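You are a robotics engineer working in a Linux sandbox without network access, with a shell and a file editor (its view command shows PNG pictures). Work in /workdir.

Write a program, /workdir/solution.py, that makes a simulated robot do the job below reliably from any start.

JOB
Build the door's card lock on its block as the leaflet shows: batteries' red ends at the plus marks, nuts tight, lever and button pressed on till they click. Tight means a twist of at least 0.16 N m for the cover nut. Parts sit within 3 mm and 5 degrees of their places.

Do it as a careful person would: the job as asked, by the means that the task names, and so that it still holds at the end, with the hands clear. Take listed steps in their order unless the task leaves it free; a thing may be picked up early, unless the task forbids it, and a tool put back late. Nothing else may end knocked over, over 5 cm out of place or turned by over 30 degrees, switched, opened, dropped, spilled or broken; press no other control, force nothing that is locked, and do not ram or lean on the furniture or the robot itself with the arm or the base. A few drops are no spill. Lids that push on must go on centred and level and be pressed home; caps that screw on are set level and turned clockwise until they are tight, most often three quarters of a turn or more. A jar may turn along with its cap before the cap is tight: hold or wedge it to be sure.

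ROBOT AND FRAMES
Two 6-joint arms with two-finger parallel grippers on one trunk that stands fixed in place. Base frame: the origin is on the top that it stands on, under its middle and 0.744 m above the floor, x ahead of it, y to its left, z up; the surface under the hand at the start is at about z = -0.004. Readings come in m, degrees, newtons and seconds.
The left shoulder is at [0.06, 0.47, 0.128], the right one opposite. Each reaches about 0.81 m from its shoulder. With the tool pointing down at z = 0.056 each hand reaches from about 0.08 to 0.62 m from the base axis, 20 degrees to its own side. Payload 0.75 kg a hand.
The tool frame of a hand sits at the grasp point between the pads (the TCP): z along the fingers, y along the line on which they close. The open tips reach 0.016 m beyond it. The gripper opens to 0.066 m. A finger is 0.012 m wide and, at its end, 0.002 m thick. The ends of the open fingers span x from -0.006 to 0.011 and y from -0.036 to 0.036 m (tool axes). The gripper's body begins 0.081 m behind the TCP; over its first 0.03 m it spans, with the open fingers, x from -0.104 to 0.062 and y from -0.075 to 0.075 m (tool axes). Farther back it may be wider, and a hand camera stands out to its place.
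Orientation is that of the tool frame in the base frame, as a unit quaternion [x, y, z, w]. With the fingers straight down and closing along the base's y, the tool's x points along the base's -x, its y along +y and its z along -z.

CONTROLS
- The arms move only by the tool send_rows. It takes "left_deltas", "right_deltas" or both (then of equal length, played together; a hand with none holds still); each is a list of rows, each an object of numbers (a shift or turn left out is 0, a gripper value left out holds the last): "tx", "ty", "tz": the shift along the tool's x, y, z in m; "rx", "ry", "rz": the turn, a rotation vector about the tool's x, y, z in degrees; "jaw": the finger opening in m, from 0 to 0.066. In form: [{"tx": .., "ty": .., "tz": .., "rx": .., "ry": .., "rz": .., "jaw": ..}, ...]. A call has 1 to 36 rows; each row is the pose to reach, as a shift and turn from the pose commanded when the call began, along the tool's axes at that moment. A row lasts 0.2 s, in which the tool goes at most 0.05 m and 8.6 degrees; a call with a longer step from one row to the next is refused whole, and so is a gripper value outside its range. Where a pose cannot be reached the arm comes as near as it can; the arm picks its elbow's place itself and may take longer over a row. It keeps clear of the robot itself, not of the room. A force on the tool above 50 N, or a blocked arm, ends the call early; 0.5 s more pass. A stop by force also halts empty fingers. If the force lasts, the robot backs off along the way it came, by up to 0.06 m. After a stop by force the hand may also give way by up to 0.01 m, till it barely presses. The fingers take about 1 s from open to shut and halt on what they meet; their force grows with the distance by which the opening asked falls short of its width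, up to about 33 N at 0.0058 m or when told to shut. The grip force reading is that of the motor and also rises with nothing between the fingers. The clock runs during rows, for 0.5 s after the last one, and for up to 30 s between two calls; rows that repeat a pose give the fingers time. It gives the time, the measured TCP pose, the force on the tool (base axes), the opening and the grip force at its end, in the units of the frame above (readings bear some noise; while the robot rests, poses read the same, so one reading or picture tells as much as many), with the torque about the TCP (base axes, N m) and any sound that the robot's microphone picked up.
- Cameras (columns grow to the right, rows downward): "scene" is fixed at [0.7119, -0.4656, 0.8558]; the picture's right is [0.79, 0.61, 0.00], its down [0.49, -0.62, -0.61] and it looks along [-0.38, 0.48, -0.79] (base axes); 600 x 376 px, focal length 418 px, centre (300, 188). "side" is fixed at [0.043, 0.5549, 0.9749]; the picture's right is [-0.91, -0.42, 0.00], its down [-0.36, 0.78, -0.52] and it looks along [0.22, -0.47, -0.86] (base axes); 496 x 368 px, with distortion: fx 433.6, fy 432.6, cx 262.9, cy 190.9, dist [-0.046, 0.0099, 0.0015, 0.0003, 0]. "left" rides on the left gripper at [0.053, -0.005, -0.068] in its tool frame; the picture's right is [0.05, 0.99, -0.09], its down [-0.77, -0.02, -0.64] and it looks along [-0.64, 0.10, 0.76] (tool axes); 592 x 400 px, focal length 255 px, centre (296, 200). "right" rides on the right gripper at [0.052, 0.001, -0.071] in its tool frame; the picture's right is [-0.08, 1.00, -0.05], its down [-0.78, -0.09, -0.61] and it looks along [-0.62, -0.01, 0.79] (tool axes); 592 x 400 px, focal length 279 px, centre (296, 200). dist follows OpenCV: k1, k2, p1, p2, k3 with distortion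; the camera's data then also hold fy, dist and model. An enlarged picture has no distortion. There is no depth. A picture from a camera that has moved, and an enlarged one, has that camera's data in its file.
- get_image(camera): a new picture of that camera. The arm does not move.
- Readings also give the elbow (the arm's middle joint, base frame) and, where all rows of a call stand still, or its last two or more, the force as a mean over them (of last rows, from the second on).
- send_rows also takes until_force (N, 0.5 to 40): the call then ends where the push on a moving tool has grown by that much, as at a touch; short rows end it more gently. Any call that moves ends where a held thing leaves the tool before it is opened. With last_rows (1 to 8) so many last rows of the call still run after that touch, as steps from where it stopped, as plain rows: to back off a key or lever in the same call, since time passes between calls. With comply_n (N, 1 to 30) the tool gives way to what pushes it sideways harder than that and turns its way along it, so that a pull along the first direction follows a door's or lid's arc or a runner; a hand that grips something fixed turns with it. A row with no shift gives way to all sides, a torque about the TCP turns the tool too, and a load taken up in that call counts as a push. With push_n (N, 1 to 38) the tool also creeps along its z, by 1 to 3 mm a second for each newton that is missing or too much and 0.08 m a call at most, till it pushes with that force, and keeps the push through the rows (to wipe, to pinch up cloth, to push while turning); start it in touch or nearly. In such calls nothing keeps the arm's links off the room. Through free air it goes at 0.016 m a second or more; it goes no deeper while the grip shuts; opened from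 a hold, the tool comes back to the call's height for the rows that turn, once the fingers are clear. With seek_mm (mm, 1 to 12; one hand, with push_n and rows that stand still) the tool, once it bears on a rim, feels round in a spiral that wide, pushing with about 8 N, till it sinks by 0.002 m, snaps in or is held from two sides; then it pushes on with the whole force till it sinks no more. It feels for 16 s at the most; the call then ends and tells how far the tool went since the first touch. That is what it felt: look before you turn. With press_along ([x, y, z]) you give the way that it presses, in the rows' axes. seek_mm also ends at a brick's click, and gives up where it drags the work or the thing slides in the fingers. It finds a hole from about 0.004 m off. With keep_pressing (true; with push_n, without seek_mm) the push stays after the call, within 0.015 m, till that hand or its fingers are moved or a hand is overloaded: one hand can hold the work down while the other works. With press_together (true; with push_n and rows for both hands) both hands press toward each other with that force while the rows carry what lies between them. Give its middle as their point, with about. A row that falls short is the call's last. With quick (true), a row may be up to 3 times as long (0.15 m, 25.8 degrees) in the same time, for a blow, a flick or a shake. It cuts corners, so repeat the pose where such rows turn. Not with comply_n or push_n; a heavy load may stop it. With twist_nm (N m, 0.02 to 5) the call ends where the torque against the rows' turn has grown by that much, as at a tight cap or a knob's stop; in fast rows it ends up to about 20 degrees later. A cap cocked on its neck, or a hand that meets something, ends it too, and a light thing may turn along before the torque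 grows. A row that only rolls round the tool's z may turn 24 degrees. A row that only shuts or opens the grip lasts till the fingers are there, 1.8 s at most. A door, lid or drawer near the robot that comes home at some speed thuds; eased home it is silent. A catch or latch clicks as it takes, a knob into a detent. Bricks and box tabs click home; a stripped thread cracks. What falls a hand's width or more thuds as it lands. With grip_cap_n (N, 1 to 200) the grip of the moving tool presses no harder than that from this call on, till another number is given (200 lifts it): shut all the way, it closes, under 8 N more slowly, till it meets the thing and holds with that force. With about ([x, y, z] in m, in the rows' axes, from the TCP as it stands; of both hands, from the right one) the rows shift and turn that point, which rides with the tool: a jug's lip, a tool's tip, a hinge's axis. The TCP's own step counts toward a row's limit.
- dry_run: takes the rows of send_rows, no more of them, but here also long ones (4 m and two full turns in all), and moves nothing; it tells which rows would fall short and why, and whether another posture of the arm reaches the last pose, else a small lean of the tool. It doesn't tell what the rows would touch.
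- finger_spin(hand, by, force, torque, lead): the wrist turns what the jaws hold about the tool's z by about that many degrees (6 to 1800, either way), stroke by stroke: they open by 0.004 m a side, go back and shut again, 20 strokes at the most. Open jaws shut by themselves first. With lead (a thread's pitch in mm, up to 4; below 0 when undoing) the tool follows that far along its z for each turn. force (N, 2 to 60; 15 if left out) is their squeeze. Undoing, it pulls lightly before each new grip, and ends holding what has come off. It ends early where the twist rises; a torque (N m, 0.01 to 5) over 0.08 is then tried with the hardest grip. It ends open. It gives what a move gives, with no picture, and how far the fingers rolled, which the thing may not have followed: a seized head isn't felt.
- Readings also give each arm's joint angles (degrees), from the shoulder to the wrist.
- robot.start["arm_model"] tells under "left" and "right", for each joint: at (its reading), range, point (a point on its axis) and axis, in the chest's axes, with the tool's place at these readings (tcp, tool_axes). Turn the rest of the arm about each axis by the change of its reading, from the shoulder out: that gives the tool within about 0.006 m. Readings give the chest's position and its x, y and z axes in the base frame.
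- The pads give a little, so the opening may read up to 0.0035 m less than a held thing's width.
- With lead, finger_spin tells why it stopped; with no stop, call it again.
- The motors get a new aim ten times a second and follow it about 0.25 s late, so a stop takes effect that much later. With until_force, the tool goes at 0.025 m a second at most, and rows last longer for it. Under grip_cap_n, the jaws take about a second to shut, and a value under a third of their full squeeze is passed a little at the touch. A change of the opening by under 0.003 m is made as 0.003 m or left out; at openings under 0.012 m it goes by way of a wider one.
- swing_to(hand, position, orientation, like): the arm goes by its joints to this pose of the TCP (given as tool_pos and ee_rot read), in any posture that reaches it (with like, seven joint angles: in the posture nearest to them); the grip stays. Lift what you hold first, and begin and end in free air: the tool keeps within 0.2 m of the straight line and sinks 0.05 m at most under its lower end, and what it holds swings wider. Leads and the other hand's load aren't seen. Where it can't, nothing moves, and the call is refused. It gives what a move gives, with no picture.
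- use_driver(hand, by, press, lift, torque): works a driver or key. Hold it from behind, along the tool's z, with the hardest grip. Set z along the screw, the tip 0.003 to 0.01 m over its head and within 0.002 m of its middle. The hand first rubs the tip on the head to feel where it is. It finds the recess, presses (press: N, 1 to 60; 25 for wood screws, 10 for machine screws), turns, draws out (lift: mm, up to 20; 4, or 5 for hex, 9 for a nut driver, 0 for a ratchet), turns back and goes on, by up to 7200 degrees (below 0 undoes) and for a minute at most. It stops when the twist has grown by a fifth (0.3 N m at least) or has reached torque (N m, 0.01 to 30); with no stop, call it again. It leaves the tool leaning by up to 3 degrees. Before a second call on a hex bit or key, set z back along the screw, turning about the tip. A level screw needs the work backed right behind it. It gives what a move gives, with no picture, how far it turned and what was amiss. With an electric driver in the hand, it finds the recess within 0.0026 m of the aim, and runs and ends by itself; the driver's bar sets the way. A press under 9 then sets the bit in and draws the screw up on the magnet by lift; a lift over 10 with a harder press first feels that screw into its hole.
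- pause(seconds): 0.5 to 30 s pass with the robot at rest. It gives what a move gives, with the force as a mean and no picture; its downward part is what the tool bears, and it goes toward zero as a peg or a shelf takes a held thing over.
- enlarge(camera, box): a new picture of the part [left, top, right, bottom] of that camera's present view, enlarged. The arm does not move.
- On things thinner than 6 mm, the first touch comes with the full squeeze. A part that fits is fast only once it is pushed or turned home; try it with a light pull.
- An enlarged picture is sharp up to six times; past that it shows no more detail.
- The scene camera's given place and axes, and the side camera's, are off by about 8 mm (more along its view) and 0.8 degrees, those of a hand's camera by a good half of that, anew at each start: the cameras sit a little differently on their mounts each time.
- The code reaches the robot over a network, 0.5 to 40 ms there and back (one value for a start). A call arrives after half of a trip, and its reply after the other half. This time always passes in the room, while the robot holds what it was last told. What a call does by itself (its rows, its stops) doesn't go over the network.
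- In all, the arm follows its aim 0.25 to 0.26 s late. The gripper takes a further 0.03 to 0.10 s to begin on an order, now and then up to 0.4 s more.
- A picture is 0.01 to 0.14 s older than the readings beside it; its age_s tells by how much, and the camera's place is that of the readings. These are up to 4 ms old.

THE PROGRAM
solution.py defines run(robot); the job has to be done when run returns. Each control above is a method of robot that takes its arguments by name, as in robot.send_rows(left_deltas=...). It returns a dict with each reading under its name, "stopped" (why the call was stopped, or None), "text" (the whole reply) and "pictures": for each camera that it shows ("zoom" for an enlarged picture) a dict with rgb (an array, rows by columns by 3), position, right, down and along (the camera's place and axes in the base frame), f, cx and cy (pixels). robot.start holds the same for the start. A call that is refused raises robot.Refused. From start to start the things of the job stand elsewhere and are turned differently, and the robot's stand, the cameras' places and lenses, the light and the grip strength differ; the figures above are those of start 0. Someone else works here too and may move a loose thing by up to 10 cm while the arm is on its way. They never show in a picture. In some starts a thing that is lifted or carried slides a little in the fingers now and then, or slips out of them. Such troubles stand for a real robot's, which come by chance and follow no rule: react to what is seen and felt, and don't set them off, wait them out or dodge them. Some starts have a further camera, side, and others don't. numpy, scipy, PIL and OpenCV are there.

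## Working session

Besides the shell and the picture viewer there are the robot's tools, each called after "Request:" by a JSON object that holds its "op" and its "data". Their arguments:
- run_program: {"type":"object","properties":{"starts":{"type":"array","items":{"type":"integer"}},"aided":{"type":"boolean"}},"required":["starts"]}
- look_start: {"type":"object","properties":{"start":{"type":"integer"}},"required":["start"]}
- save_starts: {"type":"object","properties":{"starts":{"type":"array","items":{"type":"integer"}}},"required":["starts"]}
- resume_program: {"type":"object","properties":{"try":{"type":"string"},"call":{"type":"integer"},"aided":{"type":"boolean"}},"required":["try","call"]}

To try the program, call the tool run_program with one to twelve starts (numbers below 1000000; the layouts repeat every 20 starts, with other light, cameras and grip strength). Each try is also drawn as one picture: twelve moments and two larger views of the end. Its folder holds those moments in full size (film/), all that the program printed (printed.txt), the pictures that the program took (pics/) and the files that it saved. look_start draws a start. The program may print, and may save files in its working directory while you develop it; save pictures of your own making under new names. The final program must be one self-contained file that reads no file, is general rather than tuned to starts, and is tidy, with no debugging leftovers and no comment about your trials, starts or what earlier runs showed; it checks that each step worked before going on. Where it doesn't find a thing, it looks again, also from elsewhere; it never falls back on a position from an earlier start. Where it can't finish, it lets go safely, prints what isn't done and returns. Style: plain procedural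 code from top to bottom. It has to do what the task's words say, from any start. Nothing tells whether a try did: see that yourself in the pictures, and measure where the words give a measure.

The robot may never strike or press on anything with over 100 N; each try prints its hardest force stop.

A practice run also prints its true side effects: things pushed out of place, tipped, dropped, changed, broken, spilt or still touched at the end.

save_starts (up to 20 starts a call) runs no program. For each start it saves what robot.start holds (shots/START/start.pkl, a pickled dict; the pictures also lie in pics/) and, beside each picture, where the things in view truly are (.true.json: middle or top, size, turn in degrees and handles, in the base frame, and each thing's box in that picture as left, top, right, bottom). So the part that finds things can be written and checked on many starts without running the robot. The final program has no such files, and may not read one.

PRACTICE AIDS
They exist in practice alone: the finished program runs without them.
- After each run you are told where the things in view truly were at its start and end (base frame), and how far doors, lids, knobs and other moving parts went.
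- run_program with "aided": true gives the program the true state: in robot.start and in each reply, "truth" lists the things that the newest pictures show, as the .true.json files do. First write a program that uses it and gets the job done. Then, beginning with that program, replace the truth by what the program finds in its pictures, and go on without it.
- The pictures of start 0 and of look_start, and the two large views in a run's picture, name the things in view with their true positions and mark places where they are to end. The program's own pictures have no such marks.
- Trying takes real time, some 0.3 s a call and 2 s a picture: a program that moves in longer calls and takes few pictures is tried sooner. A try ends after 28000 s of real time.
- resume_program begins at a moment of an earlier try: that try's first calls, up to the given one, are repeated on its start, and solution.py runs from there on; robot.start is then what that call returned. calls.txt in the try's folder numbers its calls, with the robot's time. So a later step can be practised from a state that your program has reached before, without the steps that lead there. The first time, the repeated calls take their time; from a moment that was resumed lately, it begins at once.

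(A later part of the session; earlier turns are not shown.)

```bash
cd /workdir && cat src/h_find.py src/d_parts.py
```

```text
# ---------------------------------------------------------------- finding the loose parts

SURVEY = ((0.14, 0.25, -10, 0), (0.25, 0.25, 3, 0), (0.37, 0.25, 12, 0), (0.51, 0.25, 25, 0),
          (0.32, 0.42, 12, -50), (0.2, 0.1, 22, -75), (0.42, 0.08, 30, -50), (0.5, 0.45, 20, 0))


def survey_pose(arm, spot, slant, yaw):
    """The tool's pose that has a spot in the middle of the camera's free half, looking along a heading at a slant from straight down."""
    facing = turn(EZ, yaw) @ turn(EY, -slant - 19) @ frame(np.column_stack([EY, EX, -EZ]), (0, 0, 0))
    return shift(spot) @ facing @ shift(0, 0.107, -0.312) @ inverse(arm['mount'])


def squared(kind, pose):
    """The same pose, with a round part's free turn chosen so that its y axis lies level."""
    if kind == 'battery':
        side = unit(np.cross(EZ, pose[:3, 0]))
        upright = np.column_stack([pose[:3, 0], side, np.cross(pose[:3, 0], side)])
        return frame(upright, middle_of(kind, pose)) @ shift(-np.array(PARTS[kind]['middle']) * MM)
    if PARTS[kind]['period'] == 0 and abs(pose[2, 2]) < 0.98:
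        return pose @ turn(EZ, wrap(heading(pose[2, :2]), 180))
    return pose


def nearest_turn(kind, pose, like):
    """Of the poses that look the same as this one, that which is nearest to another."""
    period, apart = PARTS[kind]['period'], heading((inverse(pose) @ like)[:2, 0])
    return pose @ turn(EZ, period * round(apart / period) if period else apart)


def postures(work, kind, spot):
    """The poses in which a part can rest with its middle over a spot."""
    part, turns = PARTS[kind], []
    for rest, period in [(np.eye(4), part['period'])] + [(turn(EX, by), 360) for by in part.get('tips', ())]:
        turns += [turn(EZ, yaw) @ rest for yaw in np.arange(0, period or 1, np.clip(0.25 / part['body']['radius'], 3, 15))]
    inside = on_board(work, spot + np.array([0 * EX, EX, EY]) * MM)
    if -part['body']['radius'] - 10 * MM < inside[0] < 12 * MM:
        edge = np.cross(np.r_[inside[1:] - inside[0], 0], EZ)
        turns += [turn(edge, by) @ rest for by in part.get('overhangs', ()) for rest in turns if rest[2, 2] > 0.999]
    return [rested(work, kind, shift(spot) @ rest @ shift(-np.array(part['middle']) * MM)) for rest in turns]


def screens_for(work, arm, spot, skip):
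    """What may hide a spot from the hand's camera, with poses in the camera's frame."""
    camera = camera_at(arm)
    sight = np.linspace(spot, camera[:3, 3], 12)
    near = [(body, pose) for body, pose in obstacles(work, skip)
            if body is not BOARD and body is not TABLE and outside(carry(inverse(pose), sight), body).min() < 0.07]
    return [finger_screen(arm)] + [(body, inverse(camera) @ pose, 0.0) for body, pose in near]


def settled(work, kind, pose):
    """The pose in which a part comes to rest from about this one, or None if it would fall far over."""
    points, middle = carry(pose, PARTS[kind]['body']['points']), middle_of(kind, pose)
    ground = np.full(len(points), work['board'][2, 3] + TABLE_TOP * MM)
    for body, place in ((BOARD, work['board']), (BLOCK, work['block']), (FIXTURES, work['board']))[:2 if kind == 'spindle' else 3]:
        for planes in body['planes']:
            top = place[2, 3] + planes[planes[:, 2].argmax(), 3]
            over = outside(carry(inverse(place), points), {'planes': planes[None, planes[:, 2] == 0]}) < 0
            ground = np.where(over & (points[:, 2] > top - 6 * MM), np.maximum(ground, top), ground)
    levers = np.c_[np.ones(len(points)), points[:, :2] - middle[:2]]
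    lowest = linprog([1, 0, 0], -levers / MM, (points[:, 2] - ground) / MM, bounds=[(-0.01, 0.01), (-0.2, 0.2), (-0.2, 0.2)])
    if not lowest.success or np.abs(lowest.x[1:]).max() > 0.199:
        return None
    rise, slope_x, slope_y = lowest.x
    return shift(middle + rise * EZ) @ lean(EZ, np.array([-slope_x, -slope_y, 1])) @ shift(-middle) @ pose


def hue_at(picture, pixels):
    """The names of the hues at some pixels; 'glare' where the picture is burnt out."""
    hues, tones = (sample(picture[key], pixels[None])[0] for key in ('hues', 'tones'))
    nearest = np.linalg.norm(hues[:, None] - np.array(list(HUES.values())), axis=2).argmin(1)
    return np.where(tones.min(1) > 0.6 * picture['tones'][::8, ::8].max(), 'glare', np.array(list(HUES))[nearest])


def paint_share(picture, kind, seen):
    """How well a part at this pose (camera frame) has its colours, from 0 to 1."""
    names = [(hue_at(picture, project(picture, carry(seen, points))), hue) for hue, points in PAINT[kind]]
    return np.mean([min(1.5 * np.mean(found == hue) + 0.9 * np.mean(found == 'glare'), 1) for found, hue in names])


def socket_share(picture, kind, seen):
    """How well the end that faces the camera bears out which way round a part with a blind hole is, from 0 to 1."""
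    facing = seen[:3, 2] @ unit(seen[:3, 3])
    if 'socket' not in PARTS[kind] or abs(facing) < 0.25:
        return 1.0
    size, height = PARTS[kind]['socket']
    circle = ring(0, 0, size, 0 if facing > 0 else height)[:, :3]
    inner, outer = sample(picture['tones'], project(picture, carry(seen, [circle * (by, by, 1) for by in (0.55, 1.6)]))).sum(2)
    hole = np.clip((np.mean(inner < 0.6 * outer) - 0.6) / 0.25, 0, 1)
    return hole if facing > 0 else 1 - hole


def likeness(picture, kind, seen, screens):
    """A score up to 1 for how well a picture shows a part's edges, colours and ends at this pose (camera frame)."""
    looks = min(paint_share(picture, kind, seen), socket_share(picture, kind, seen))
    return support(picture, PARTS[kind]['body'], seen, screens) * (0.4 + 0.6 * looks)


def fit_loose(picture, kind, pose, camera, screens, reach, tilt):
    """Fits a part that rests at about this pose (base frame), give or take a tilt.  Gives its pose and a score up to 1."""
    body, seen = PARTS[kind]['body'], inverse(camera) @ pose
    seen = fit([picture], body, seen, screens, reach, stiffness(10, 1.5, 15, tilt, camera[2, :3], seen[:3, :3] @ body['middle']))[0]
    return squared(kind, camera @ seen), likeness(picture, kind, seen, screens)


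def other_way_round(work, picture, kind, fits, camera, screens):
    """Fresh fits, end for end, for those that have a part's blind hole at the wrong end."""
    wrong = [pose for pose, _ in fits if socket_share(picture, kind, inverse(camera) @ pose) < 0.9]
    flipped = [pose @ shift(0, 0, PARTS[kind]['socket'][1] * MM) @ turn(EY, 180) for pose in wrong]
    return [fit_loose(picture, kind, rested(work, kind, pose), camera, screens, 2.5 * MM, 3) for pose in flipped]


def look_for(work, picture, camera, kind, spot, radius, screens):
    """The best fit of a part within a radius of a spot, rather upright than tipped: its pose and score."""
    poses, eye = postures(work, kind, spot), inverse(camera)
    ground = eye @ shift(middle_of(kind, poses[0]))
    cell = max(0.8 * MM, PARTS[kind]['body']['radius'] / 60, ground[2, 3] / picture['f'], radius / 40)
    by_tilt, fits = {}, []
    for match, pose in search(picture, PARTS[kind]['body'], [eye @ pose for pose in poses], ground, radius, cell, screens, None):
        by_tilt.setdefault(round(angle(pose[:3, 2], eye[:3, 2])), []).append((match, pose))
    for tries in by_tilt.values():
        for _, pose in sorted(tries[:10], key=lambda t: -t[0] * (0.4 + 0.6 * paint_share(picture, kind, t[1])))[:3]:
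            fits.append(fit_loose(picture, kind, rested(work, kind, camera @ pose), camera, screens, max(3 * MM, 2 * cell), 5))
    fits += other_way_round(work, picture, kind, fits, camera, screens)
    return max(fits, key=lambda f: f[1] * (1 if f[0][2, 2] > 0.7 else 0.88), default=(None, 0))


def at_height(eye, points, height):
    """Where the sight lines to some points pass a height."""
    return eye + (points - eye) * (height - eye[2]) / (points[..., 2:] - eye[2])


def behind(eye, points, body, pose, margin):
    return hidden(carry(inverse(pose), points), carry(inverse(pose), eye), body, margin)


def new_view(work, arm, picture):
    """A picture with those of its edges that nothing known accounts for, as points on the board's plane with their grain."""
    camera, field = camera_at(arm), grain(picture['tones'], np.ones((1, 1)))
    rows, columns = 2 * np.array(np.nonzero(np.linalg.norm(field[::2, ::2], axis=2) > 0.4))
    sights = np.c_[(np.c_[columns, rows] - picture['centre']) / picture['f'], np.ones(len(rows))]
    eye, fingers = camera[:3, 3], (finger_screen(arm)[0], tool_at(arm))
    points = at_height(eye, carry(camera, sights), work['board'][2, 3] + BOARD_TOP * MM)
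    stray = (np.abs(points[:, :2] - (0.36, 0)) < (0.33, 0.6)).all(1)
    stray &= (on_board(work, points) > 7 * MM) | ~behind(eye, points, BOARD, work['board'], 4 * MM)
    cramped = (np.abs(rows / len(field) - 0.5) > 0.42) | (np.abs(sights[:, 0]) > 0.85) | behind(eye, points, *fingers, 7 * MM)
    view = {'picture': picture, 'arm': dict(arm), 'eye': eye, 'points': points, 'stray': stray, 'sightings': [], 'tried': {},
            'grain': field[rows, columns] @ (1, 1j), 'worth': np.where(cramped, 0.25, 1)}
    for body, pose in [fingers] + obstacles(work)[2:]:
        account_for(view, body, pose, (12 if body is ROBOT_FEET else 2 if body is fingers[0] else 5) * MM)
    return view


def account_for(view, body, pose, margin):
    stray = view['stray']
    stray[stray] = ~behind(view['eye'], view['points'][stray], body, pose, margin)


def busiest(view, tried):
    """The untried point round which stray edges crowd the most in more than one direction, and how much they do."""
    points, grains, worth = (view[key][view['stray']] for key in ('points', 'grain', 'worth'))
    if len(points) < 8:
        return 0, None
    near = cKDTree(points[::4]).sparse_distance_matrix(cKDTree(points), 14 * MM, output_type='coo_matrix').astype(bool).tocsr()
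    crowd = (near @ np.abs(grains) - np.abs(near @ grains)) * worth[::4]
    for point in tried:
        crowd *= np.linalg.norm(points[::4] - point, axis=1) > 22 * MM
    return crowd.max(), points[::4][crowd.argmax()]


def identify(work, view, point, kinds):
    """Which of these kinds of part is seen towards a point on the board's plane: its score, kind and pose."""
    picture, camera, best = view['picture'], camera_at(view['arm']), (0, None, None)
    points, grains = view['points'][view['stray']], view['grain'][view['stray']]
    near = np.linalg.norm(points - point, axis=1) < 24 * MM
    hues = hue_at(picture, project(picture, carry(inverse(camera), point + dots(range(-30, 31, 3), range(-30, 31, 3), 0))))
    screens = screens_for(work, view['arm'], point, ())
    for kind in kinds:
        body, hue = PARTS[kind]['body'], PAINT[kind][0][0]
        if (hues == hue).sum() >= 2 or hue == 'plain':
            spot = at_height(view['eye'], point, point[2] + PARTS[kind]['middle'][2] * MM)
            pose, score = look_for(work, picture, camera, kind, spot, body['radius'], screens)
            if score > 0.1 and np.linalg.norm((middle_of(kind, pose) - spot)[:2]) > 5 * MM:
                again = look_for(work, picture, camera, kind, middle_of(kind, pose), 10 * MM, screens)
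                pose, score = max((pose, score), again, key=lambda f: f[1])
            if score > best[0]:
                own = behind(view['eye'], points, body, pose, 4 * MM)
                crowd = np.abs(grains[own]).sum() - abs(grains[own].sum())
                best = max(best, (score * min(own[near].mean() / 0.8, 1) * min(crowd / 30, 1), kind, pose), key=lambda b: b[0])
    return best


def missing(work):
    return [item for item in work['items'] if item['pose'] is None]


def book(work, views, sighting, strictness=1.0):
    """Takes a sighting for a missing part, if it is good enough and its place is not taken.  Says whether it did."""
    score, kind, pose = sighting
    item = next((item for item in missing(work) if item['kind'] == kind), None)
    solid = [(body, place) for body, place in obstacles(work)[2:] if body is not FIXTURES or kind != 'spindle']
    if item is None or score < strictness * SURE[kind] or clearance(body_of(item), pose, solid, 0) < -4 * MM:
        return False
    item['pose'] = pose
    for view in views:
        account_for(view, body_of(item), pose, 7 * MM)
    return True


def look_by_stand(work, view):
    """The best fit of the spindle in its stand or beside it: its pose and score."""
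    spots = carry(work['board'], dots((0, -21, 21), (0, -21, 21), 0) + np.r_[SPINDLE_STAND, 0] * MM)
    camera, screens = camera_at(view['arm']), screens_for(work, view['arm'], spots[0], ())
    fits = [look_for(work, view['picture'], camera, 'spindle', spot, (12 if beside else 4) * MM, screens) for beside, spot in enumerate(spots)]
    return max(fits, key=lambda f: f[1])


def study_views(work, views, strictness):
    """Books the missing parts that these views show.  The small plain ones, which a bit of another part may mimic, come last."""
    if any(item['kind'] == 'spindle' for item in missing(work)):
        pose, score = max((look_by_stand(work, view) for view in views if not view['tried']), key=lambda f: f[1], default=(None, 0))
        book(work, views, (score, 'spindle', pose))
    for small in (False, True):
        while kinds := sorted({item['kind'] for item in missing(work) if (item['kind'] in ('spindle', 'nut', 'button')) == small}):
            (crowd, point), view = max(((busiest(view, view['tried'].setdefault(small, [])), view) for view in views), key=lambda pair: pair[0][0])
            if crowd < 10:
                break
            view['tried'][small].append(point)
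            view['sightings'].append(identify(work, view, point, kinds))
            book(work, views, view['sightings'][-1])
        for sighting in sorted((sighting for view in views for sighting in view['sightings']), key=lambda sighting: -sighting[0]):
            book(work, views, sighting, strictness)


def reachable_view(arm, spot):
    """A survey pose for a spot that this arm reaches, or None."""
    poses = (survey_pose(arm, spot, slant, yaw * arm['side']) for yaw in (0, -45, -90, 45) for slant in (5, 15, -8, 28))
    return next((pose for pose in poses if joint_room(joints_for(arm, pose)) > 5), None)


def find_parts(work, last_seen=None):
    """Looks over the table till no part is missing, beginning where one was last seen."""
    stops = [(arm, np.array([x, y * arm['side'], 0]), slant, yaw * arm['side'])
             for some in (SURVEY[:4], SURVEY[4:]) for arm in work['arms'].values() for x, y, slant, yaw in some]
    if last_seen is not None:
        stops.sort(key=lambda stop: np.linalg.norm(stop[1] - last_seen) + (stop[1][1] * last_seen[1] < 0))
    stops = [(arm, survey_pose(arm, *rest)) for arm, *rest in stops]
    if last_seen is not None:
        stops.insert(0, (stops[0][0], reachable_view(stops[0][0], last_seen * (1, 1, 0))))
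    views = []
    for count, (arm, pose) in enumerate(stops, 1):
        if pose is None or joint_room(joints_for(arm, pose)) < 0:
            continue
        take_turn(work, arm)
< truncated lines 256-260 >
        if not missing(work):
            return
    study_views(work, views, 0.5)


def look_from_elsewhere(work, arm, spot):
    """Moves the hand to where it sees a spot from near by, and from another side than now."""
    things, eye, options = obstacles(work), camera_at(arm)[:3, 3], []
    for pose in (view_pose(arm, spot, yaw, tilt, 0, 0.18) for yaw in range(0, 360, 30) for tilt in (-30, -15, 0)):
        if angle((pose @ arm['mount'])[:3, 3] - spot, eye - spot) > 15:
            effort = strain(arm, pose, 0) + np.abs(joints_for(arm, pose) - arm['q']).max() / 60
            options.append((effort, functools.partial(squeeze, arm, lifted(pose, -12 * MM), OPEN, things), pose))
    pose = cheapest(options)[1]
    if pose is None:
        raise Trouble('there is no place to look from')
    take_turn(work, arm)
    arm['jaw'] = OPEN
    travel(work, arm, pose)


def measure(work, arm, item, last_score=0):
    """Looks at a loose part from where the hand is and updates its pose.  Gives a score for the sighting, 0 if it is not there."""
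    kind, camera = item['kind'], camera_at(arm)
    spot = middle_of(kind, item['pose'])
    picture, screens = snap(arm, around(carry(item['pose'], body_of(item)['points']), 12 * MM)), screens_for(work, arm, spot, [item])
    fits = [fit_loose(picture, kind, item['pose'], camera, screens, 2.5 * MM, 3)]
    fits += other_way_round(work, picture, kind, fits, camera, screens)
    if fits[0][1] < 0.9 * last_score or not last_score:
        fits.append(look_for(work, picture, camera, kind, spot, 20 * MM, screens))
    pose, score = max(fits, key=lambda f: f[1] and f[1] * (0.8 if angle(f[0][:3, 2], item['pose'][:3, 2]) > 120 else 1))
    twins = [fit_loose(picture, kind, pose @ turn(EZ, by), camera, screens, 2.5 * MM, 3) for by in PARTS[kind].get('twins', ())]
    pose, score = max([(pose, score)] + [twin for twin in twins if twin[1] > score + 0.05 * last_score], key=lambda f: f[1])
    if score < 0.7 * SURE[kind]:
        return 0
    at_rest = settled(work, kind, pose)
    if at_rest is not None:
        at_rest, rest_score = fit_loose(picture, kind, at_rest, camera, screens, 2.5 * MM, 0.15)
        pose = at_rest if rest_score > 0.8 * score else pose
    item['pose'] = squared(kind, nearest_turn(kind, pose, item['pose']))
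    return score

# ---------------------------------------------------------------- the lock's parts and the work board
# The block's frame has its origin on the middle of the steel plate, x towards the battery end and the label at -y.
# Each part's frame sits at its foot and is turned as the part is in the finished lock.

BOARD_TOP, TABLE_TOP, COVER_TOP = -46, -57, 29
SPINDLE_STAND = (-240, 50)
NUT_PITCH = 0.8 * MM
TWIST_LEAST, TWIST_AIM = 0.16, 0.215  # N m: what counts as tight, and that with a margin
SPINDLE_X, BOLT_X, STUD_X, HOLDER_X, SLOT_PITCH, SPINDLE_DEPTH = -55, -102, 136, 87, 17.8, 20


def pin(x, y, size, height, tip, foot=0):
    return [disc(x, y, size, foot, height - 2, rims='' if foot else 'bottom'), round_hole(x, y, tip, height)]


BLOCK = shape(
    box(0, 0, 340, 110, BOARD_TOP, -2, 1.5, 'top sides'), box(0, 0, 292.1, 55.1, -2, 0, 0, 'top'),
    patch(SPINDLE_X, 0, 8.7, 8.7, 0), *pin(BOLT_X, 0, 5.9, 38, 3.6),
    *[p for x in (-STUD_X, STUD_X) for p in [disc(x, 0, 8.9, 0, 26), *pin(x, 0, 4.9, 39, 3, 26)]],
    *[p for x, y in ((-12, 14), (-12, -14), (24, 18), (24, -18), (53.5, 0), (120.5, 0)) for p in pin(x, y, 3.9, 9, 1.6)])
BOARD = shape(box(0, -60, 778, 328, TABLE_TOP, BOARD_TOP))
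TABLE = shape(box(0, 0, 3000, 3000, TABLE_TOP - 40, TABLE_TOP, 0, 'bottom'))
FIXTURES = shape(
    box(*SPINDLE_STAND, 32, 32, BOARD_TOP, BOARD_TOP + 22), box(-316, -175, 12, 30, BOARD_TOP, BOARD_TOP + 22),
    *[box(x, y + side, 6, 3, BOARD_TOP, BOARD_TOP + 3) for x in (226, 264) for y in (-50, 0, 50) for side in (-7.5, 7.5)])
LEAFLET = shape(*[moved(piece, shift(0, 110 * MM, TABLE_TOP * MM) @ turn(EX, -30)) for piece in (box(0, 6, 426, 12, 0, 302), box(0, 60, 330, 120, 0, 302))])
ROBOT_FEET = shape(disc(0, 0, 116, -20, 10), disc(0, 0, 106, 0, 52), box(0, 0, 76, 76, 0, 110), disc(-15, 0, 70, 110, 200), *[p for y in (470, -470) for p in (
    box(60, y, 218, 218, -20, 2), disc(60, y, 218, 0, 14), disc(60, y, 136, 0, 75), disc(60, y, 116, 75, 170))])


def holder_shape():
    pieces = [box(0, 0, 54.4, 54, 0, 3.7, 0, 'bottom')]
    for side in (1, -1):
        pieces += [box(side * 27.25, 0, 2.6, 54.1, 0, 15.4), box(0, side * 26.2, 52, 1.7, 0, 10.3, 0, 'top'),
                   box(0, side * 8.9, 52, 2.45, 0, 10.1, 0, 'top'), box(side * 33.2, 0, 9.2, 15.2, 0, 3.3, 0, 'top'),
                   round_hole(side * 33.5, 0, 6, 3.3)]
    for y, plus in ((SLOT_PITCH, 17.2), (0, -17.2), (-SLOT_PITCH, 17.2)):
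        pieces += [patch(plus, y, 13.5, 11.2, 3.8), patch(-plus, y, 8.4, 2.2, 3.8)]
    return shape(*pieces)


def cover_shape():
    """The strokes printed on the reader fix the cover lengthwise when its holes are out of view."""
    strokes = ((6, -10.5, -7.5), (31.1, -14.5, -3.3), (43.1, -14.5, -3.3), (45.5, -12.5, -5.3), (53.9, -10.5, -7.5),
               *[(x, 7, 11) for x in (15.8, 26.5, 33.5, 44.2)])
    return shape(box(0, 0, 300.3, 63.1, 0, 30.8), box(30, 0, 84.8, 35.9, 28, 41.5, 3),
                 *[round_hole(x, 0, size, 30.8) for x, size in ((-STUD_X, 6.4), (BOLT_X, 8.8), (SPINDLE_X, 13.3), (STUD_X, 6.4))],
                 *[mark(line((x, y0, 41.4), (x, y1, 41.4), EZ, EZ)) for x, y0, y1 in strokes])


def nut_shape():
    slopes = np.radians(np.arange(5, 35, 6))
    out = np.c_[np.sin(slopes), 0 * slopes, np.cos(slopes)]
    dome = mark(edge_rows(15.9 * out + 1.1 * EZ, np.cross(EY, out), out @ turn(EZ, 15)[:3, :3], out @ turn(EZ, -15)[:3, :3], 0.01))
    knurl = mark(line((10, 0.35, 1), (10, 0.35, 13), EX, EX)[::3])
    return shape(disc(0, 0, 19.8, 0, 14.2, rims='bottom'), toothed(20.1, 19.15, 24, 0.26, 0.8, 14.2), round_hole(0, 0, 17.85, 14.2),
                 round_hole(0, 0, 5.6, 0, -EZ), *[moved(piece, turn(EZ, by)) for by in range(0, 360, 30) for piece in (dome, knurl)])


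def lever_shape():
    """The lever mirrors too much to be fitted by its tones, so it goes by hue; its short ends count twice."""
    handle = box(0, -44.4, 21.2, 110.3, 22, 36, 3)
    ends = mark(handle['edges'][np.abs(handle['edges'][:, 3]) > 0.9])
    return dict(shape(disc(0, 0, 42, 0, 3.4), disc(0, 0, 24, 8, 22, rims=''), handle, ends), by='hues')


def grip(width, low, height, yaws, x=0, y=0, fits=True, cant=0):
    """A way to hold a part: the fingers close at these yaws, on a line that slopes by cant, bear on it at this height and reach down to low.

    fits says that the part can go into the lock in this grip; any other serves only to move it to a free spot."""
    return {'width': width * MM, 'low': low * MM, 'at': np.array([x, y, height]) * MM, 'yaws': yaws, 'fits': fits, 'cant': cant}


ALONG, ACROSS, ROUND = (0, 180), (90, 270), tuple(np.arange(0, 360, 15))

# period: the turn about z that leaves a part as it was, 0 for any.  twins: further turns that leave it looking nearly so.
# middle: its middle (mm).  tips, overhangs: the tilts at which it can also rest, on the flat and over the board's edge.
# socket: the size of a blind hole in its foot, and the height of the opposite face.  top: where it is pressed home.
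PARTS = {
    'spindle': {
        'body': shape(box(0, 0, 7.7, 7.7, 0, 68, 0, 'sides bottom'), patch(0, 0, 7.3, 7.3, 68)),
        'period': 90, 'middle': (0, 0, 34), 'tips': (90,), 'grips': [grip(8, 50, 58, ALONG + ACROSS)]},
    'cassette': {
        'body': shape(disc(0, 0, 43.8, 0, 11.2, rims='bottom'), round_hole(0, 0, 42.5, 12), patch(0, 0, 8.7, 8.7, 12)),
        'period': 90, 'twins': (22.5, 45, 67.5), 'middle': (0, 0, 6), 'overhangs': (16, 24, 32), 'weight': 0.8, 'grips': [grip(44, 2, 7, ROUND)]},
    'bush': {
        'body': shape(disc(0, 0, 24, 0, 13), round_hole(0, 0, 6.85, 13)),
        'period': 0, 'middle': (0, 0, 6.5), 'tips': (90,), 'overhangs': (30, 42), 'grips': [grip(24, 2.5, 8, ROUND)]},
    'wheel': {
        'body': shape(disc(0, 0, 31, 0, 12, rims=''), toothed(32.1, 28.15, 16, 0.26, 0.75, 12), patch(0, 0, 8.7, 8.7, 12)),
        'period': 90, 'twins': (22.5, 45, 67.5), 'middle': (0, 0, 6), 'overhangs': (23, 33),
        'grips': [grip(31, 2, 7, tuple(np.arange(11.25, 360, 22.5)))]},
    'motor': {
        'body': shape(box(0, 0, 21.8, 39.8, 0, 5.8), box(0, 0, 21.8, 18.8, 5.9, 21, 3.85), round_hole(0, 14.05, 5.65, 5.8),
                      round_hole(0, -14.05, 5.65, 5.8)),
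        'period': 180, 'middle': (0, 0, 10.5), 'overhangs': (18, 30), 'grips': [grip(19, 11, 14.5, ALONG), grip(22, 8, 13.5, ACROSS)]},
    'circuit': {
        'body': shape(box(0, 0, 35.6, 47.7, 0, 4), box(-2, 0, 18, 22, 4, 17, 1), box(13.5, 0, 6.8, 17.8, 4, 10.9),
                      round_hole(0, 18, 5.9, 4), round_hole(0, -18, 5.9, 4),
                      *[patch(x, y, 4.1, 2.1, 4.9) for x in (-14, -8, 10) for y in (-20, -15, 15, 20)]),
        'period': 360, 'twins': (180,), 'middle': (0, 0, 8.5), 'overhangs': (14, 23),
        'grips': [grip(22, 7, 12, ALONG, -2), grip(18, 11.5, 14.5, ACROSS, -2, fits=False)]},
    'holder': {
        'body': holder_shape(), 'period': 360, 'twins': (90, 180, 270), 'middle': (0, 0, 7.7), 'overhangs': (11, 18),
        'grips': [grip(54, 2, 6.5, ALONG), grip(57, 6, 11, ACROSS, fits=False)]},
    'battery': {
        'body': shape(*[moved(p, shift(0, 0, 7 * MM) @ turn(EY, 90)) for p in (disc(0, 0, 14, -25, 23.9), band(14, 12))]),
        'period': 360, 'twins': (180,), 'middle': (0, 0, 7), 'overhangs': (16,),
        'grips': [grip(14, 3.5, 7, ALONG), grip(50, 3, 7, ACROSS, fits=False),
                  *[grip(14, low, 7, ALONG, x, fits=False, cant=cant) for x in (-18, 18) for low, cant in ((2.5, 0), (3.6, 13), (3.6, -13))]],
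        'top': grip(0, 14, 14, ALONG)},
    'cover': {
        'body': cover_shape(), 'period': 360, 'middle': (0, 0, 21), 'weight': 4.5, 'grips': [grip(36, 32.5, 36.5, ALONG, 4)]},
    'nut': {
        'body': nut_shape(), 'period': 0, 'twins': (5, 10), 'middle': (0, 0, 8.5), 'tips': (90, 126, 180), 'overhangs': (36,),
        'socket': (5.6, 14.2), 'grips': [grip(20, 3, 8.5, ROUND)]},
    'lever': {
        'body': lever_shape(), 'period': 360, 'middle': (0, -39.5, 18), 'tips': (8, 16, 23), 'weight': 1.5, 'grips': [grip(22, 23, 29, ACROSS, 0, -16)],
        'release gap': 14 * MM, 'top': grip(0, 36, 36, ROUND, 0, -8)},
    'button': {
        'body': shape(disc(0, 0, 21.9, 0, 12, rims='bottom'), disc(0, 0, 25.9, 11.5, 23, 2.3), round_hole(0, 0, 22.5, 23),
                      round_hole(0, 0, 6.6, 0, -EZ)),
        'period': 0, 'middle': (0, 0, 11.5), 'tips': (80, 180), 'overhangs': (32,), 'socket': (6.6, 23),
        'grips': [grip(26, 10, 17, ROUND)], 'top': grip(0, 23, 23, ROUND)},
}


def dots(xs, ys, z):
    return np.array([(x, y, z) for x in xs for y in ys]) * MM


# Shares of red, green and blue light, and points of each part that show them.
HUES = {'red': (0.72, 0.13, 0.15), 'brass': (0.55, 0.34, 0.11), 'blue': (0.1, 0.27, 0.63), 'plain': (0.33, 0.35, 0.32), 'green': (0.23, 0.51, 0.26)}
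PAINT = {
    'spindle': [('plain', dots((-1, 1), (-1, 1), 68))],
    'cassette': [('plain', dots((-12, 12), (-12, 0, 12), 12))],
    'bush': [('red', dots((-6, 6), (-5, 0, 5), 9))],
    'wheel': [('plain', dots((-8, 8), (-7, 0, 7), 12))],
    'motor': [('brass', dots((-7, 7), (-17, 17), 5.8)), ('plain', dots((-5, 5), (-3, 3), 21))],
    'circuit': [('plain', dots((-6, 2), (-6, 6), 17))],
    'holder': [('red', dots((13, 21), (-21, -14.5, 14.5, 21), 4)), ('plain', dots((-4, 4), (-18, 0, 18), 4))],
    'battery': [('blue', dots((-20, -12, -4, 4), (0,), 7)), ('red', dots((17, 20), (-2, 2), 10))],
    'cover': [('brass', dots((-120, -80, -35, 90, 115), (-18, 18), 31)), ('plain', dots((0, 20, 40, 60), (-10, 10), 42))],
    'nut': [('plain', dots((-4, 4), (-4, 0, 4), 11))],
    'lever': [('brass', dots((-6, 6), (-92, -70, -48, -26, 0), 30))],
    'button': [('brass', ring(0, 0, 20, 21)[::4, :3])],
}
# The score above which a sighting of each kind is trusted.  Half of it will do for want of a better one.
SURE = {'spindle': 0.42, 'cassette': 0.36, 'bush': 0.46, 'wheel': 0.44, 'motor': 0.44, 'circuit': 0.34, 'holder': 0.38, 'battery': 0.38,
        'cover': 0.45, 'nut': 0.3, 'lever': 0.34, 'button': 0.3}


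def finger_pieces(opening, sections, edges=range(12)):
    """Both fingers in the tool's frame, from their sections: x from and to, y from and to beyond the pad, z."""
    pieces = []
    for side in (1, -1):
        rings = [(np.array([[x1, y0, z], [x0, y0, z], [x0, y1, z], [x1, y1, z]]) + (0, opening / 2 / MM, 0)) * (1, side, 1)
                 for x0, x1, y0, y1, z in sections]
        pieces += [wedge(a, b, edges) for a, b in zip(rings, rings[1:])]
    return pieces


FINGER = ((-1.2, 8.65, 0, 1.5, 16), (-14.4, 15.7, 3.7, 17.6, -20), (-21, 19, 7, 33, -42), (-24, 25, 8, 27, -62))


@functools.lru_cache(maxsize=None)
def hand_bulk(millimetres):
    """The fingers at this opening with their pads, their rail, the gripper's body, its camera and the wrist."""
    sections = ((-2.5, 9, 0, 2, 16), (-15, 17, 0, 19, -20), (-24, 25, 0, 28, -42), (-30, 30, 0, 30, -56), (-24, 24, 0, 30, -78))
    return shape(*finger_pieces(millimetres * MM, sections), box(0, 0, 26, 160, -105, -71), box(-8, 0, 66, 52, -91, -81),
                 box(-42, 0, 148, 52, -146, -91), box(48, 0, 40, 30, -100, -64), disc(0, 0, 70, -250, -146))


def step(kind, x, y, z, entry, yaw=0, **more):
    """A step of the leaflet: where the part's foot ends up (mm), how far above that it meets its pin or hole, and how hard it is pressed."""
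    return {'kind': kind, 'seat': shift(x * MM, y * MM, z * MM) @ turn(EZ, yaw), 'entry': entry * MM, 'hover': (entry + 20) * MM,
            'forces': (14, 22, 28), **more}


STEPS = [
    step('spindle', SPINDLE_X, 0, -SPINDLE_DEPTH, SPINDLE_DEPTH),
    step('cassette', SPINDLE_X, 0, 0, 68 - SPINDLE_DEPTH, on='spindle'),
    step('bush', BOLT_X, 0, 0, 38),
    step('wheel', SPINDLE_X, 0, 12, 56 - SPINDLE_DEPTH, on='spindle'),
    step('motor', -12, 0, 0, 9),
    step('circuit', 24, 0, 0, 9),
    step('holder', HOLDER_X, 0, 0, 9),
    # A battery is let go with the fingertips above the slot's walls, where they cannot wedge and lift the holder, and is then pressed home.
    *[step('battery', HOLDER_X, side * SLOT_PITCH, 3, 13, 0 if side else 180, on='holder', lowest=14.2 * MM, bite=2 * MM,
           tilts=range(-32, 33, 8), forces=(2,)) for side in (1, 0, -1)],
    step('cover', 0, 0, -2, 24, hover=72 * MM, first_view=2, then=13 * MM, play=1.7 * MM),
    *[step('nut', side * STUD_X, 0, COVER_TOP, 10, tilts=(0,), bite=2.5 * MM, roll=140, forces=()) for side in (1, -1)],
    step('lever', SPINDLE_X, 0, COVER_TOP, 39 - SPINDLE_DEPTH, on='spindle', clicks=True, faint=True, droops=(4, 8), forces=(3, 10, 16)),
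    step('button', BOLT_X, 0, COVER_TOP, 9, clicks=True, forces=(3, 10, 18, 26))]
```

```bash
cd /workdir && cat src/e_arm.py; sed -n 250,265p src/h_find.py
```

```text
# ---------------------------------------------------------------- the arms

UPPER_ARM, FOREARM, HAND_LENGTH, ELBOW_SET = np.hypot(0.06, 0.3), 0.3, 0.1997, np.degrees(np.arctan2(0.06, 0.3))
JOINT_LOW, JOINT_HIGH = np.array([-170, -100, 8, -170, 8, -171]), np.array([170, 67, 174, 170, 122, 171])
LEAST_REVERSAL = np.array([0.04, 0.15, 0.15, 0.12, 0.12, 0.2])
JOINT_STIFFNESS = np.array([3.4, 3.5, 3.5, 1.4, 2.0, 1.0])  # N m per degree
DOWN = turn(EY, 180)
OPEN, FULL_GRIP, LIGHT_GRIP = 0.066, 200, 12


class Trouble(Exception):
    """A step went wrong in a way that calls for a fresh look and another attempt."""


def spin(axis, degrees):
    c, s = np.cos(np.radians(degrees)), np.sin(np.radians(degrees))
    return np.array([[c, -s, 0], [s, c, 0], [0, 0, 1]] if axis == 'z' else [[c, 0, s], [0, 1, 0], [-s, 0, c]])


def forward(arm, q):
    """The tool's pose that the robot reckons from six joint angles."""
    waist = spin('z', arm['sense'] * q[0])
    forearm = waist @ spin('y', q[1] + q[2])
    tool = forearm @ spin('z', arm['sense'] * q[3]) @ spin('y', q[4]) @ spin('z', arm['sense'] * q[5])
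    upper = waist @ spin('y', q[1] + ELBOW_SET)
    return frame(tool, arm['shoulder'] + upper[:, 2] * UPPER_ARM + forearm[:, 2] * FOREARM + tool[:, 2] * HAND_LENGTH)


def backward(arm, T):
    """The joint angles for a reckoned pose, elbow up; beyond reach, those of the stretched arm."""
    wrist = T[:3, 3] - T[:3, 2] * HAND_LENGTH - arm['shoulder']
    far, waist = np.linalg.norm(wrist), heading(wrist)
    line_of_sight = np.degrees(np.arccos(wrist[2] / far))
    upper, lower = (np.degrees(np.arccos(np.clip((a * a + far * far - b * b) / (2 * a * far), -1, 1)))
                    for a, b in ((UPPER_ARM, FOREARM), (FOREARM, UPPER_ARM)))
    rest = (spin('z', waist) @ spin('y', line_of_sight + lower)).T @ T[:3, :3]
    return np.array([arm['sense'] * waist, line_of_sight - upper - ELBOW_SET, upper + lower + ELBOW_SET,
                     arm['sense'] * heading(rest[:2, 2]), np.degrees(np.arccos(np.clip(rest[2, 2], -1, 1))),
                     arm['sense'] * heading((-rest[2, 0], rest[2, 1]))])


def tool_at(arm, q=None):
    """Where the tool truly is at these joint readings (by default the present ones)."""
    return arm['trim'] @ shift(arm['base']) @ forward(arm, (arm['q'] if q is None else q) + arm['offsets'])


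def joints_for(arm, T):
    return backward(arm, shift(-arm['base']) @ inverse(arm['trim']) @ T) - arm['offsets']


def joint_room(q):
    """How many degrees the joints are from their limits; a nearly stretched elbow counts as one."""
    return min((q - JOINT_LOW).min(), (JOINT_HIGH - q).min(), q[2] - 32)


def give(arm, q, force):
    """By how many degrees each joint gives way to a downward force on the tool."""
    heights = np.array([forward(arm, q + 0.1 * step)[2, 3] for step in np.eye(6)])
    return -force * (heights - forward(arm, q)[2, 3]) / np.radians(0.1) / JOINT_STIFFNESS


def softness(arm, q):
    """By how many degrees each joint sags under the arm and its load, and by how many its friction holds it back."""
    forearm = np.sin(np.radians(q[1] + q[2]))
    tool = forward(arm, q * (0, 1, 1, 1, 1, 1))[0, 2]
    elbow_load = FOREARM * forearm + 0.08 * tool
    shoulder_load = elbow_load + 1.3 * UPPER_ARM * np.sin(np.radians(q[1] + ELBOW_SET))
    sag = np.array([0, 2.1 * shoulder_load, 1.4 * elbow_load, 0, 0, 0]) + (give(arm, q, arm['load']) if arm['load'] else 0)
    return sag, np.array([0.12, 0.1 + 0.55 * abs(sag[1]), 0.42, 0.15, 0.25, 0.15])


def new_arm(robot, name):
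    start, picture = robot.start, robot.start['pictures'][name]
    side = 1 if name == 'left' else -1
    arm = {'robot': robot, 'name': name, 'side': side, 'sense': -side, 'shoulder': np.array([0.06, 0.47 * side, 0.128]),
           'offsets': np.zeros(6), 'base': np.zeros(3), 'trim': np.eye(4), 'held': None, 'load': 0, 'clicked': False, 'jaw': OPEN, 'barred': {},
           'lens': {key: picture[key] for key in ('f', 'cx', 'cy')}, 'size': np.array(picture['rgb'].shape[1::-1]),
           'lag': np.zeros((6, 2)), 'doubt': np.tile(np.diag([0.3, 0.1]) ** 2, (6, 1, 1)), 'way': np.zeros(6)}
    read(arm, start)
    axes = Rotation.from_matrix(np.column_stack([picture['right'], picture['down'], picture['along']])).as_matrix()
    arm['mount'] = inverse(forward(arm, arm['q'])) @ frame(axes, picture['position'])
    lose_track(arm)
    return arm


def read(arm, reply):
    name = arm['name']
    rough = forward(arm, np.delete(reply[name + '_joint angles'], 2))
    arm['q'] = backward(arm, frame(rough[:3, :3], reply[name + '_tool_pos']))
    arm['opening'], arm['force'], arm['torque'] = reply[name + '_opening'], np.array(reply[name + '_force']), reply[name + '_wrist_torque']
    for sound in re.findall('snap|click|pop', ' '.join(re.findall('heard:.*', reply['text']))):
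        arm['clicked'] = sound != 'pop'
    return reply


def aim_for(arm, q, way):
    """The command that brings the joints to q when they come to it in these directions."""
    sag, friction = softness(arm, q)
    return q - sag - arm['lag'][:, 0] + way * (friction + arm['lag'][:, 1])


def lose_track(arm):
    """After the robot has changed its own command, reckons that command from the readings."""
    arm['command'] = aim_for(arm, arm['q'], arm['way'])
    arm['lost'] = True


def regain_track(arm):
    """In free air, gives the robot its command afresh, so that rows count from a known pose again."""
    arm['way'] = np.zeros(6)
    arm['command'] = aim_for(arm, arm['q'], arm['way'])
    pose = forward(arm, arm['command'])
    try:
        read(arm, arm['robot'].swing_to(hand=arm['name'], position=pose[:3, 3].tolist(), like=np.insert(arm['q'], 2, 0).tolist(),
                                        orientation=Rotation.from_matrix(pose[:3, :3]).as_quat().tolist()))
        arm['lost'] = False
    except arm['robot'].Refused:
        arm['doubt'][:, 0, 0] += 0.3 ** 2


def learn_lag(arm, travel):
    """Updates each moved joint's sag and friction from where it came to rest (a small Kalman filter)."""
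    surprise = aim_for(arm, arm['q'], arm['way']) - arm['command']
    for j in np.flatnonzero(travel > 0):
        doubt, seen = arm['doubt'][j], np.array([1, -arm['way'][j]])
        doubt += np.diag([0.03, 0.01]) ** 2 * (1 + min(np.linalg.norm(travel), 60) / 3)
        gain = doubt @ seen / (seen @ doubt @ seen + 0.06 ** 2)
        arm['lag'][j] += gain * surprise[j]
        doubt -= np.outer(gain, seen @ doubt)


def rows_between(start, poses):
    """Rows, as send_rows takes them, from a commanded pose to further ones."""
    steps = [gap(np.eye(4), inverse(start) @ T) for T in poses]
    return [dict(zip(('tx', 'ty', 'tz', 'rx', 'ry', 'rz'), map(float, np.r_[s[:3], np.degrees(s[3:])]))) for s in steps]


def ask(arm, control, **options):
    try:
        return getattr(arm['robot'], control)(**options)
    except arm['robot'].Refused as refusal:
        raise Trouble(f'the robot refused a call ({refusal})')


def send(arm, rows, **options):
    """Sends rows.  One that falls short counts as a stop."""
    reply = read(arm, ask(arm, 'send_rows', **{arm['name'] + '_deltas': rows}, **options))
    return dict(reply, stopped=reply['stopped'] or 'out of reach') if 'out of reach' in reply['text'] else reply


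def drive(arm, aims, **options):
    """Sends joint commands, a row each.  Gives the last reply."""
    for first in range(0, len(aims), 36):
        some = aims[first:first + 36]
        rows = rows_between(forward(arm, arm['command']), [forward(arm, aim) for aim in some])
        reply = send(arm, [dict(row, jaw=arm['jaw']) for row in rows], **options)
        arm['command'] = some[-1]
        if reply['stopped']:
            lose_track(arm)
            if arm['held'] and 'left the tool' in reply['stopped']:
                raise Trouble(f"the {arm['held']['item']['kind']} slipped out of the fingers")
            break
    return reply


def ramp(start, end, pace=0.7):
    return list(np.linspace(start, end, 2 + int(np.abs(end - start).max() / pace))[1:])


def follow(arm, path, free=True, **options):
    """Takes the joints through a list of readings, a row each, making up for their sag and friction.

    free says that nothing is touched on the way."""
    q, command, aims = arm['q'], arm['command'], []
    travel = np.abs(np.array(path) - q).max(0)
    stirred = travel > np.where((path[-1] - q) * arm['way'] < 0, LEAST_REVERSAL, 0.04)
    for goal in path:
        arm['way'] = np.where(stirred & (np.abs(goal - q) > 1e-3), np.sign(goal - q), arm['way'])
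        aims = aims or ramp(command, np.where(stirred, aim_for(arm, q, arm['way']), command))
        aims.append(np.where(stirred, aim_for(arm, goal, arm['way']), command))
        q = goal
    reply = drive(arm, aims + aims[-1:], **options)
    if free and not reply['stopped']:
        learn_lag(arm, travel * stirred)
    return reply


def press(arm, goal, force):
    """Aims for a pose, and so far beyond it with each joint that the tool bears straight down with about this force."""
    q = joints_for(arm, goal)
    beyond = give(arm, q, force)
    arm['way'] = np.sign(np.round(q + beyond - arm['q'], 1))
    aim = aim_for(arm, q, arm['way']) + beyond
    return drive(arm, ramp(arm['command'], aim, 0.5) + [aim] * 2)


def relax(arm):
    """Takes all push off the tool, leaving it where it is."""
    arm['way'] = np.zeros(6)
    return drive(arm, ramp(arm['command'], aim_for(arm, arm['q'], arm['way']), 1.0))


def eased(count):
    """Shares of a way, one for each row, that start and end gently."""
    steps = np.minimum(np.minimum(np.arange(count) + 1, 0.6 * np.arange(count, 0, -1)), 2)
    return np.cumsum(steps) / steps.sum()


def straight(arm, goal, pace=0.012):
    """Joint readings along the straight line to a pose, at about pace metres a row."""
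    start = tool_at(arm)
    step = gap(start, goal)
    count = int(max(np.linalg.norm(step[:3]) / pace, np.degrees(np.linalg.norm(step[3:])) / 4) * 1.2) + 2
    path = [joints_for(arm, nudge(start, step * share)) for share in eased(count)]
    if min(map(joint_room, path)) < min(joint_room(arm['q']), 0) - 3 or np.abs(np.diff([arm['q'], *path], axis=0)).max() > 25:
        raise Trouble('a pose is out of reach')
    return path


def sweep(arm, start, goal):
    """Joint readings evenly from one posture to another."""
    poses = [forward(arm, start + (goal - start) * share) for share in np.linspace(0, 1, 7)]
    steps = np.array([gap(a, b) for a, b in zip(poses, poses[1:])])
    rows = 6 * max(np.linalg.norm(steps[:, :3], axis=1).max() / 0.03, np.degrees(np.linalg.norm(steps[:, 3:], axis=1).max()) / 6.5)
    return [start + (goal - start) * share for share in eased(int(rows) + 3)]


def glide(arm, goal, pace=0.012, free=True):
    return follow(arm, straight(arm, goal, pace), free)


def settle(arm, goal, within, pace=0.008):
    """Glides to a pose through free air, and again while the tool is farther from it than within (m)."""
    for _ in range(4):
        if glide(arm, goal, pace)['stopped']:
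            raise Trouble('the hand met something')
        if np.linalg.norm(gap(tool_at(arm), goal)[:3] * (1, 1, 0.7)) < within:
            return


def set_jaw(arm, opening, force=FULL_GRIP):
    arm['jaw'] = float(np.clip(opening, 0, OPEN))
    return send(arm, [{'jaw': arm['jaw']}] * 2, grip_cap_n=force)


def roll(arm, by):
    """Turns the wrist alone, clockwise as seen from behind."""
    reply = send(arm, [{'rz': float(a)} for a in ramp(0, by, 22)])
    arm['command'] = arm['command'] + (0, 0, 0, 0, 0, arm['sense'] * by)
    arm['way'][5] = arm['sense'] * np.sign(by)
    if reply['stopped']:
        lose_track(arm)


def twist_on(arm, count):
    """The twist against a clockwise roll (N m), as a mean of the last reading and so many more."""
    torques = [arm['torque']] + [send(arm, [{'rz': 0}])[arm['name'] + '_wrist_torque'] for _ in range(count)]
    return -np.mean(torques, axis=0) @ forward(arm, arm['q'])[:3, 2]
        stops.insert(0, (stops[0][0], reachable_view(stops[0][0], last_seen * (1, 1, 0))))
    views = []
    for count, (arm, pose) in enumerate(stops, 1):
        if pose is None or joint_room(joints_for(arm, pose)) < 0:
            continue
        take_turn(work, arm)
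        arm['jaw'] = OPEN
        travel(work, arm, pose)
        views.append(new_view(work, arm, panorama(arm)))
        if last_seen is not None or count >= 8:
            study_views(work, views, 0.7 if count > 2 else 0.85)
        if not missing(work):
            return
    study_views(work, views, 0.5)
```

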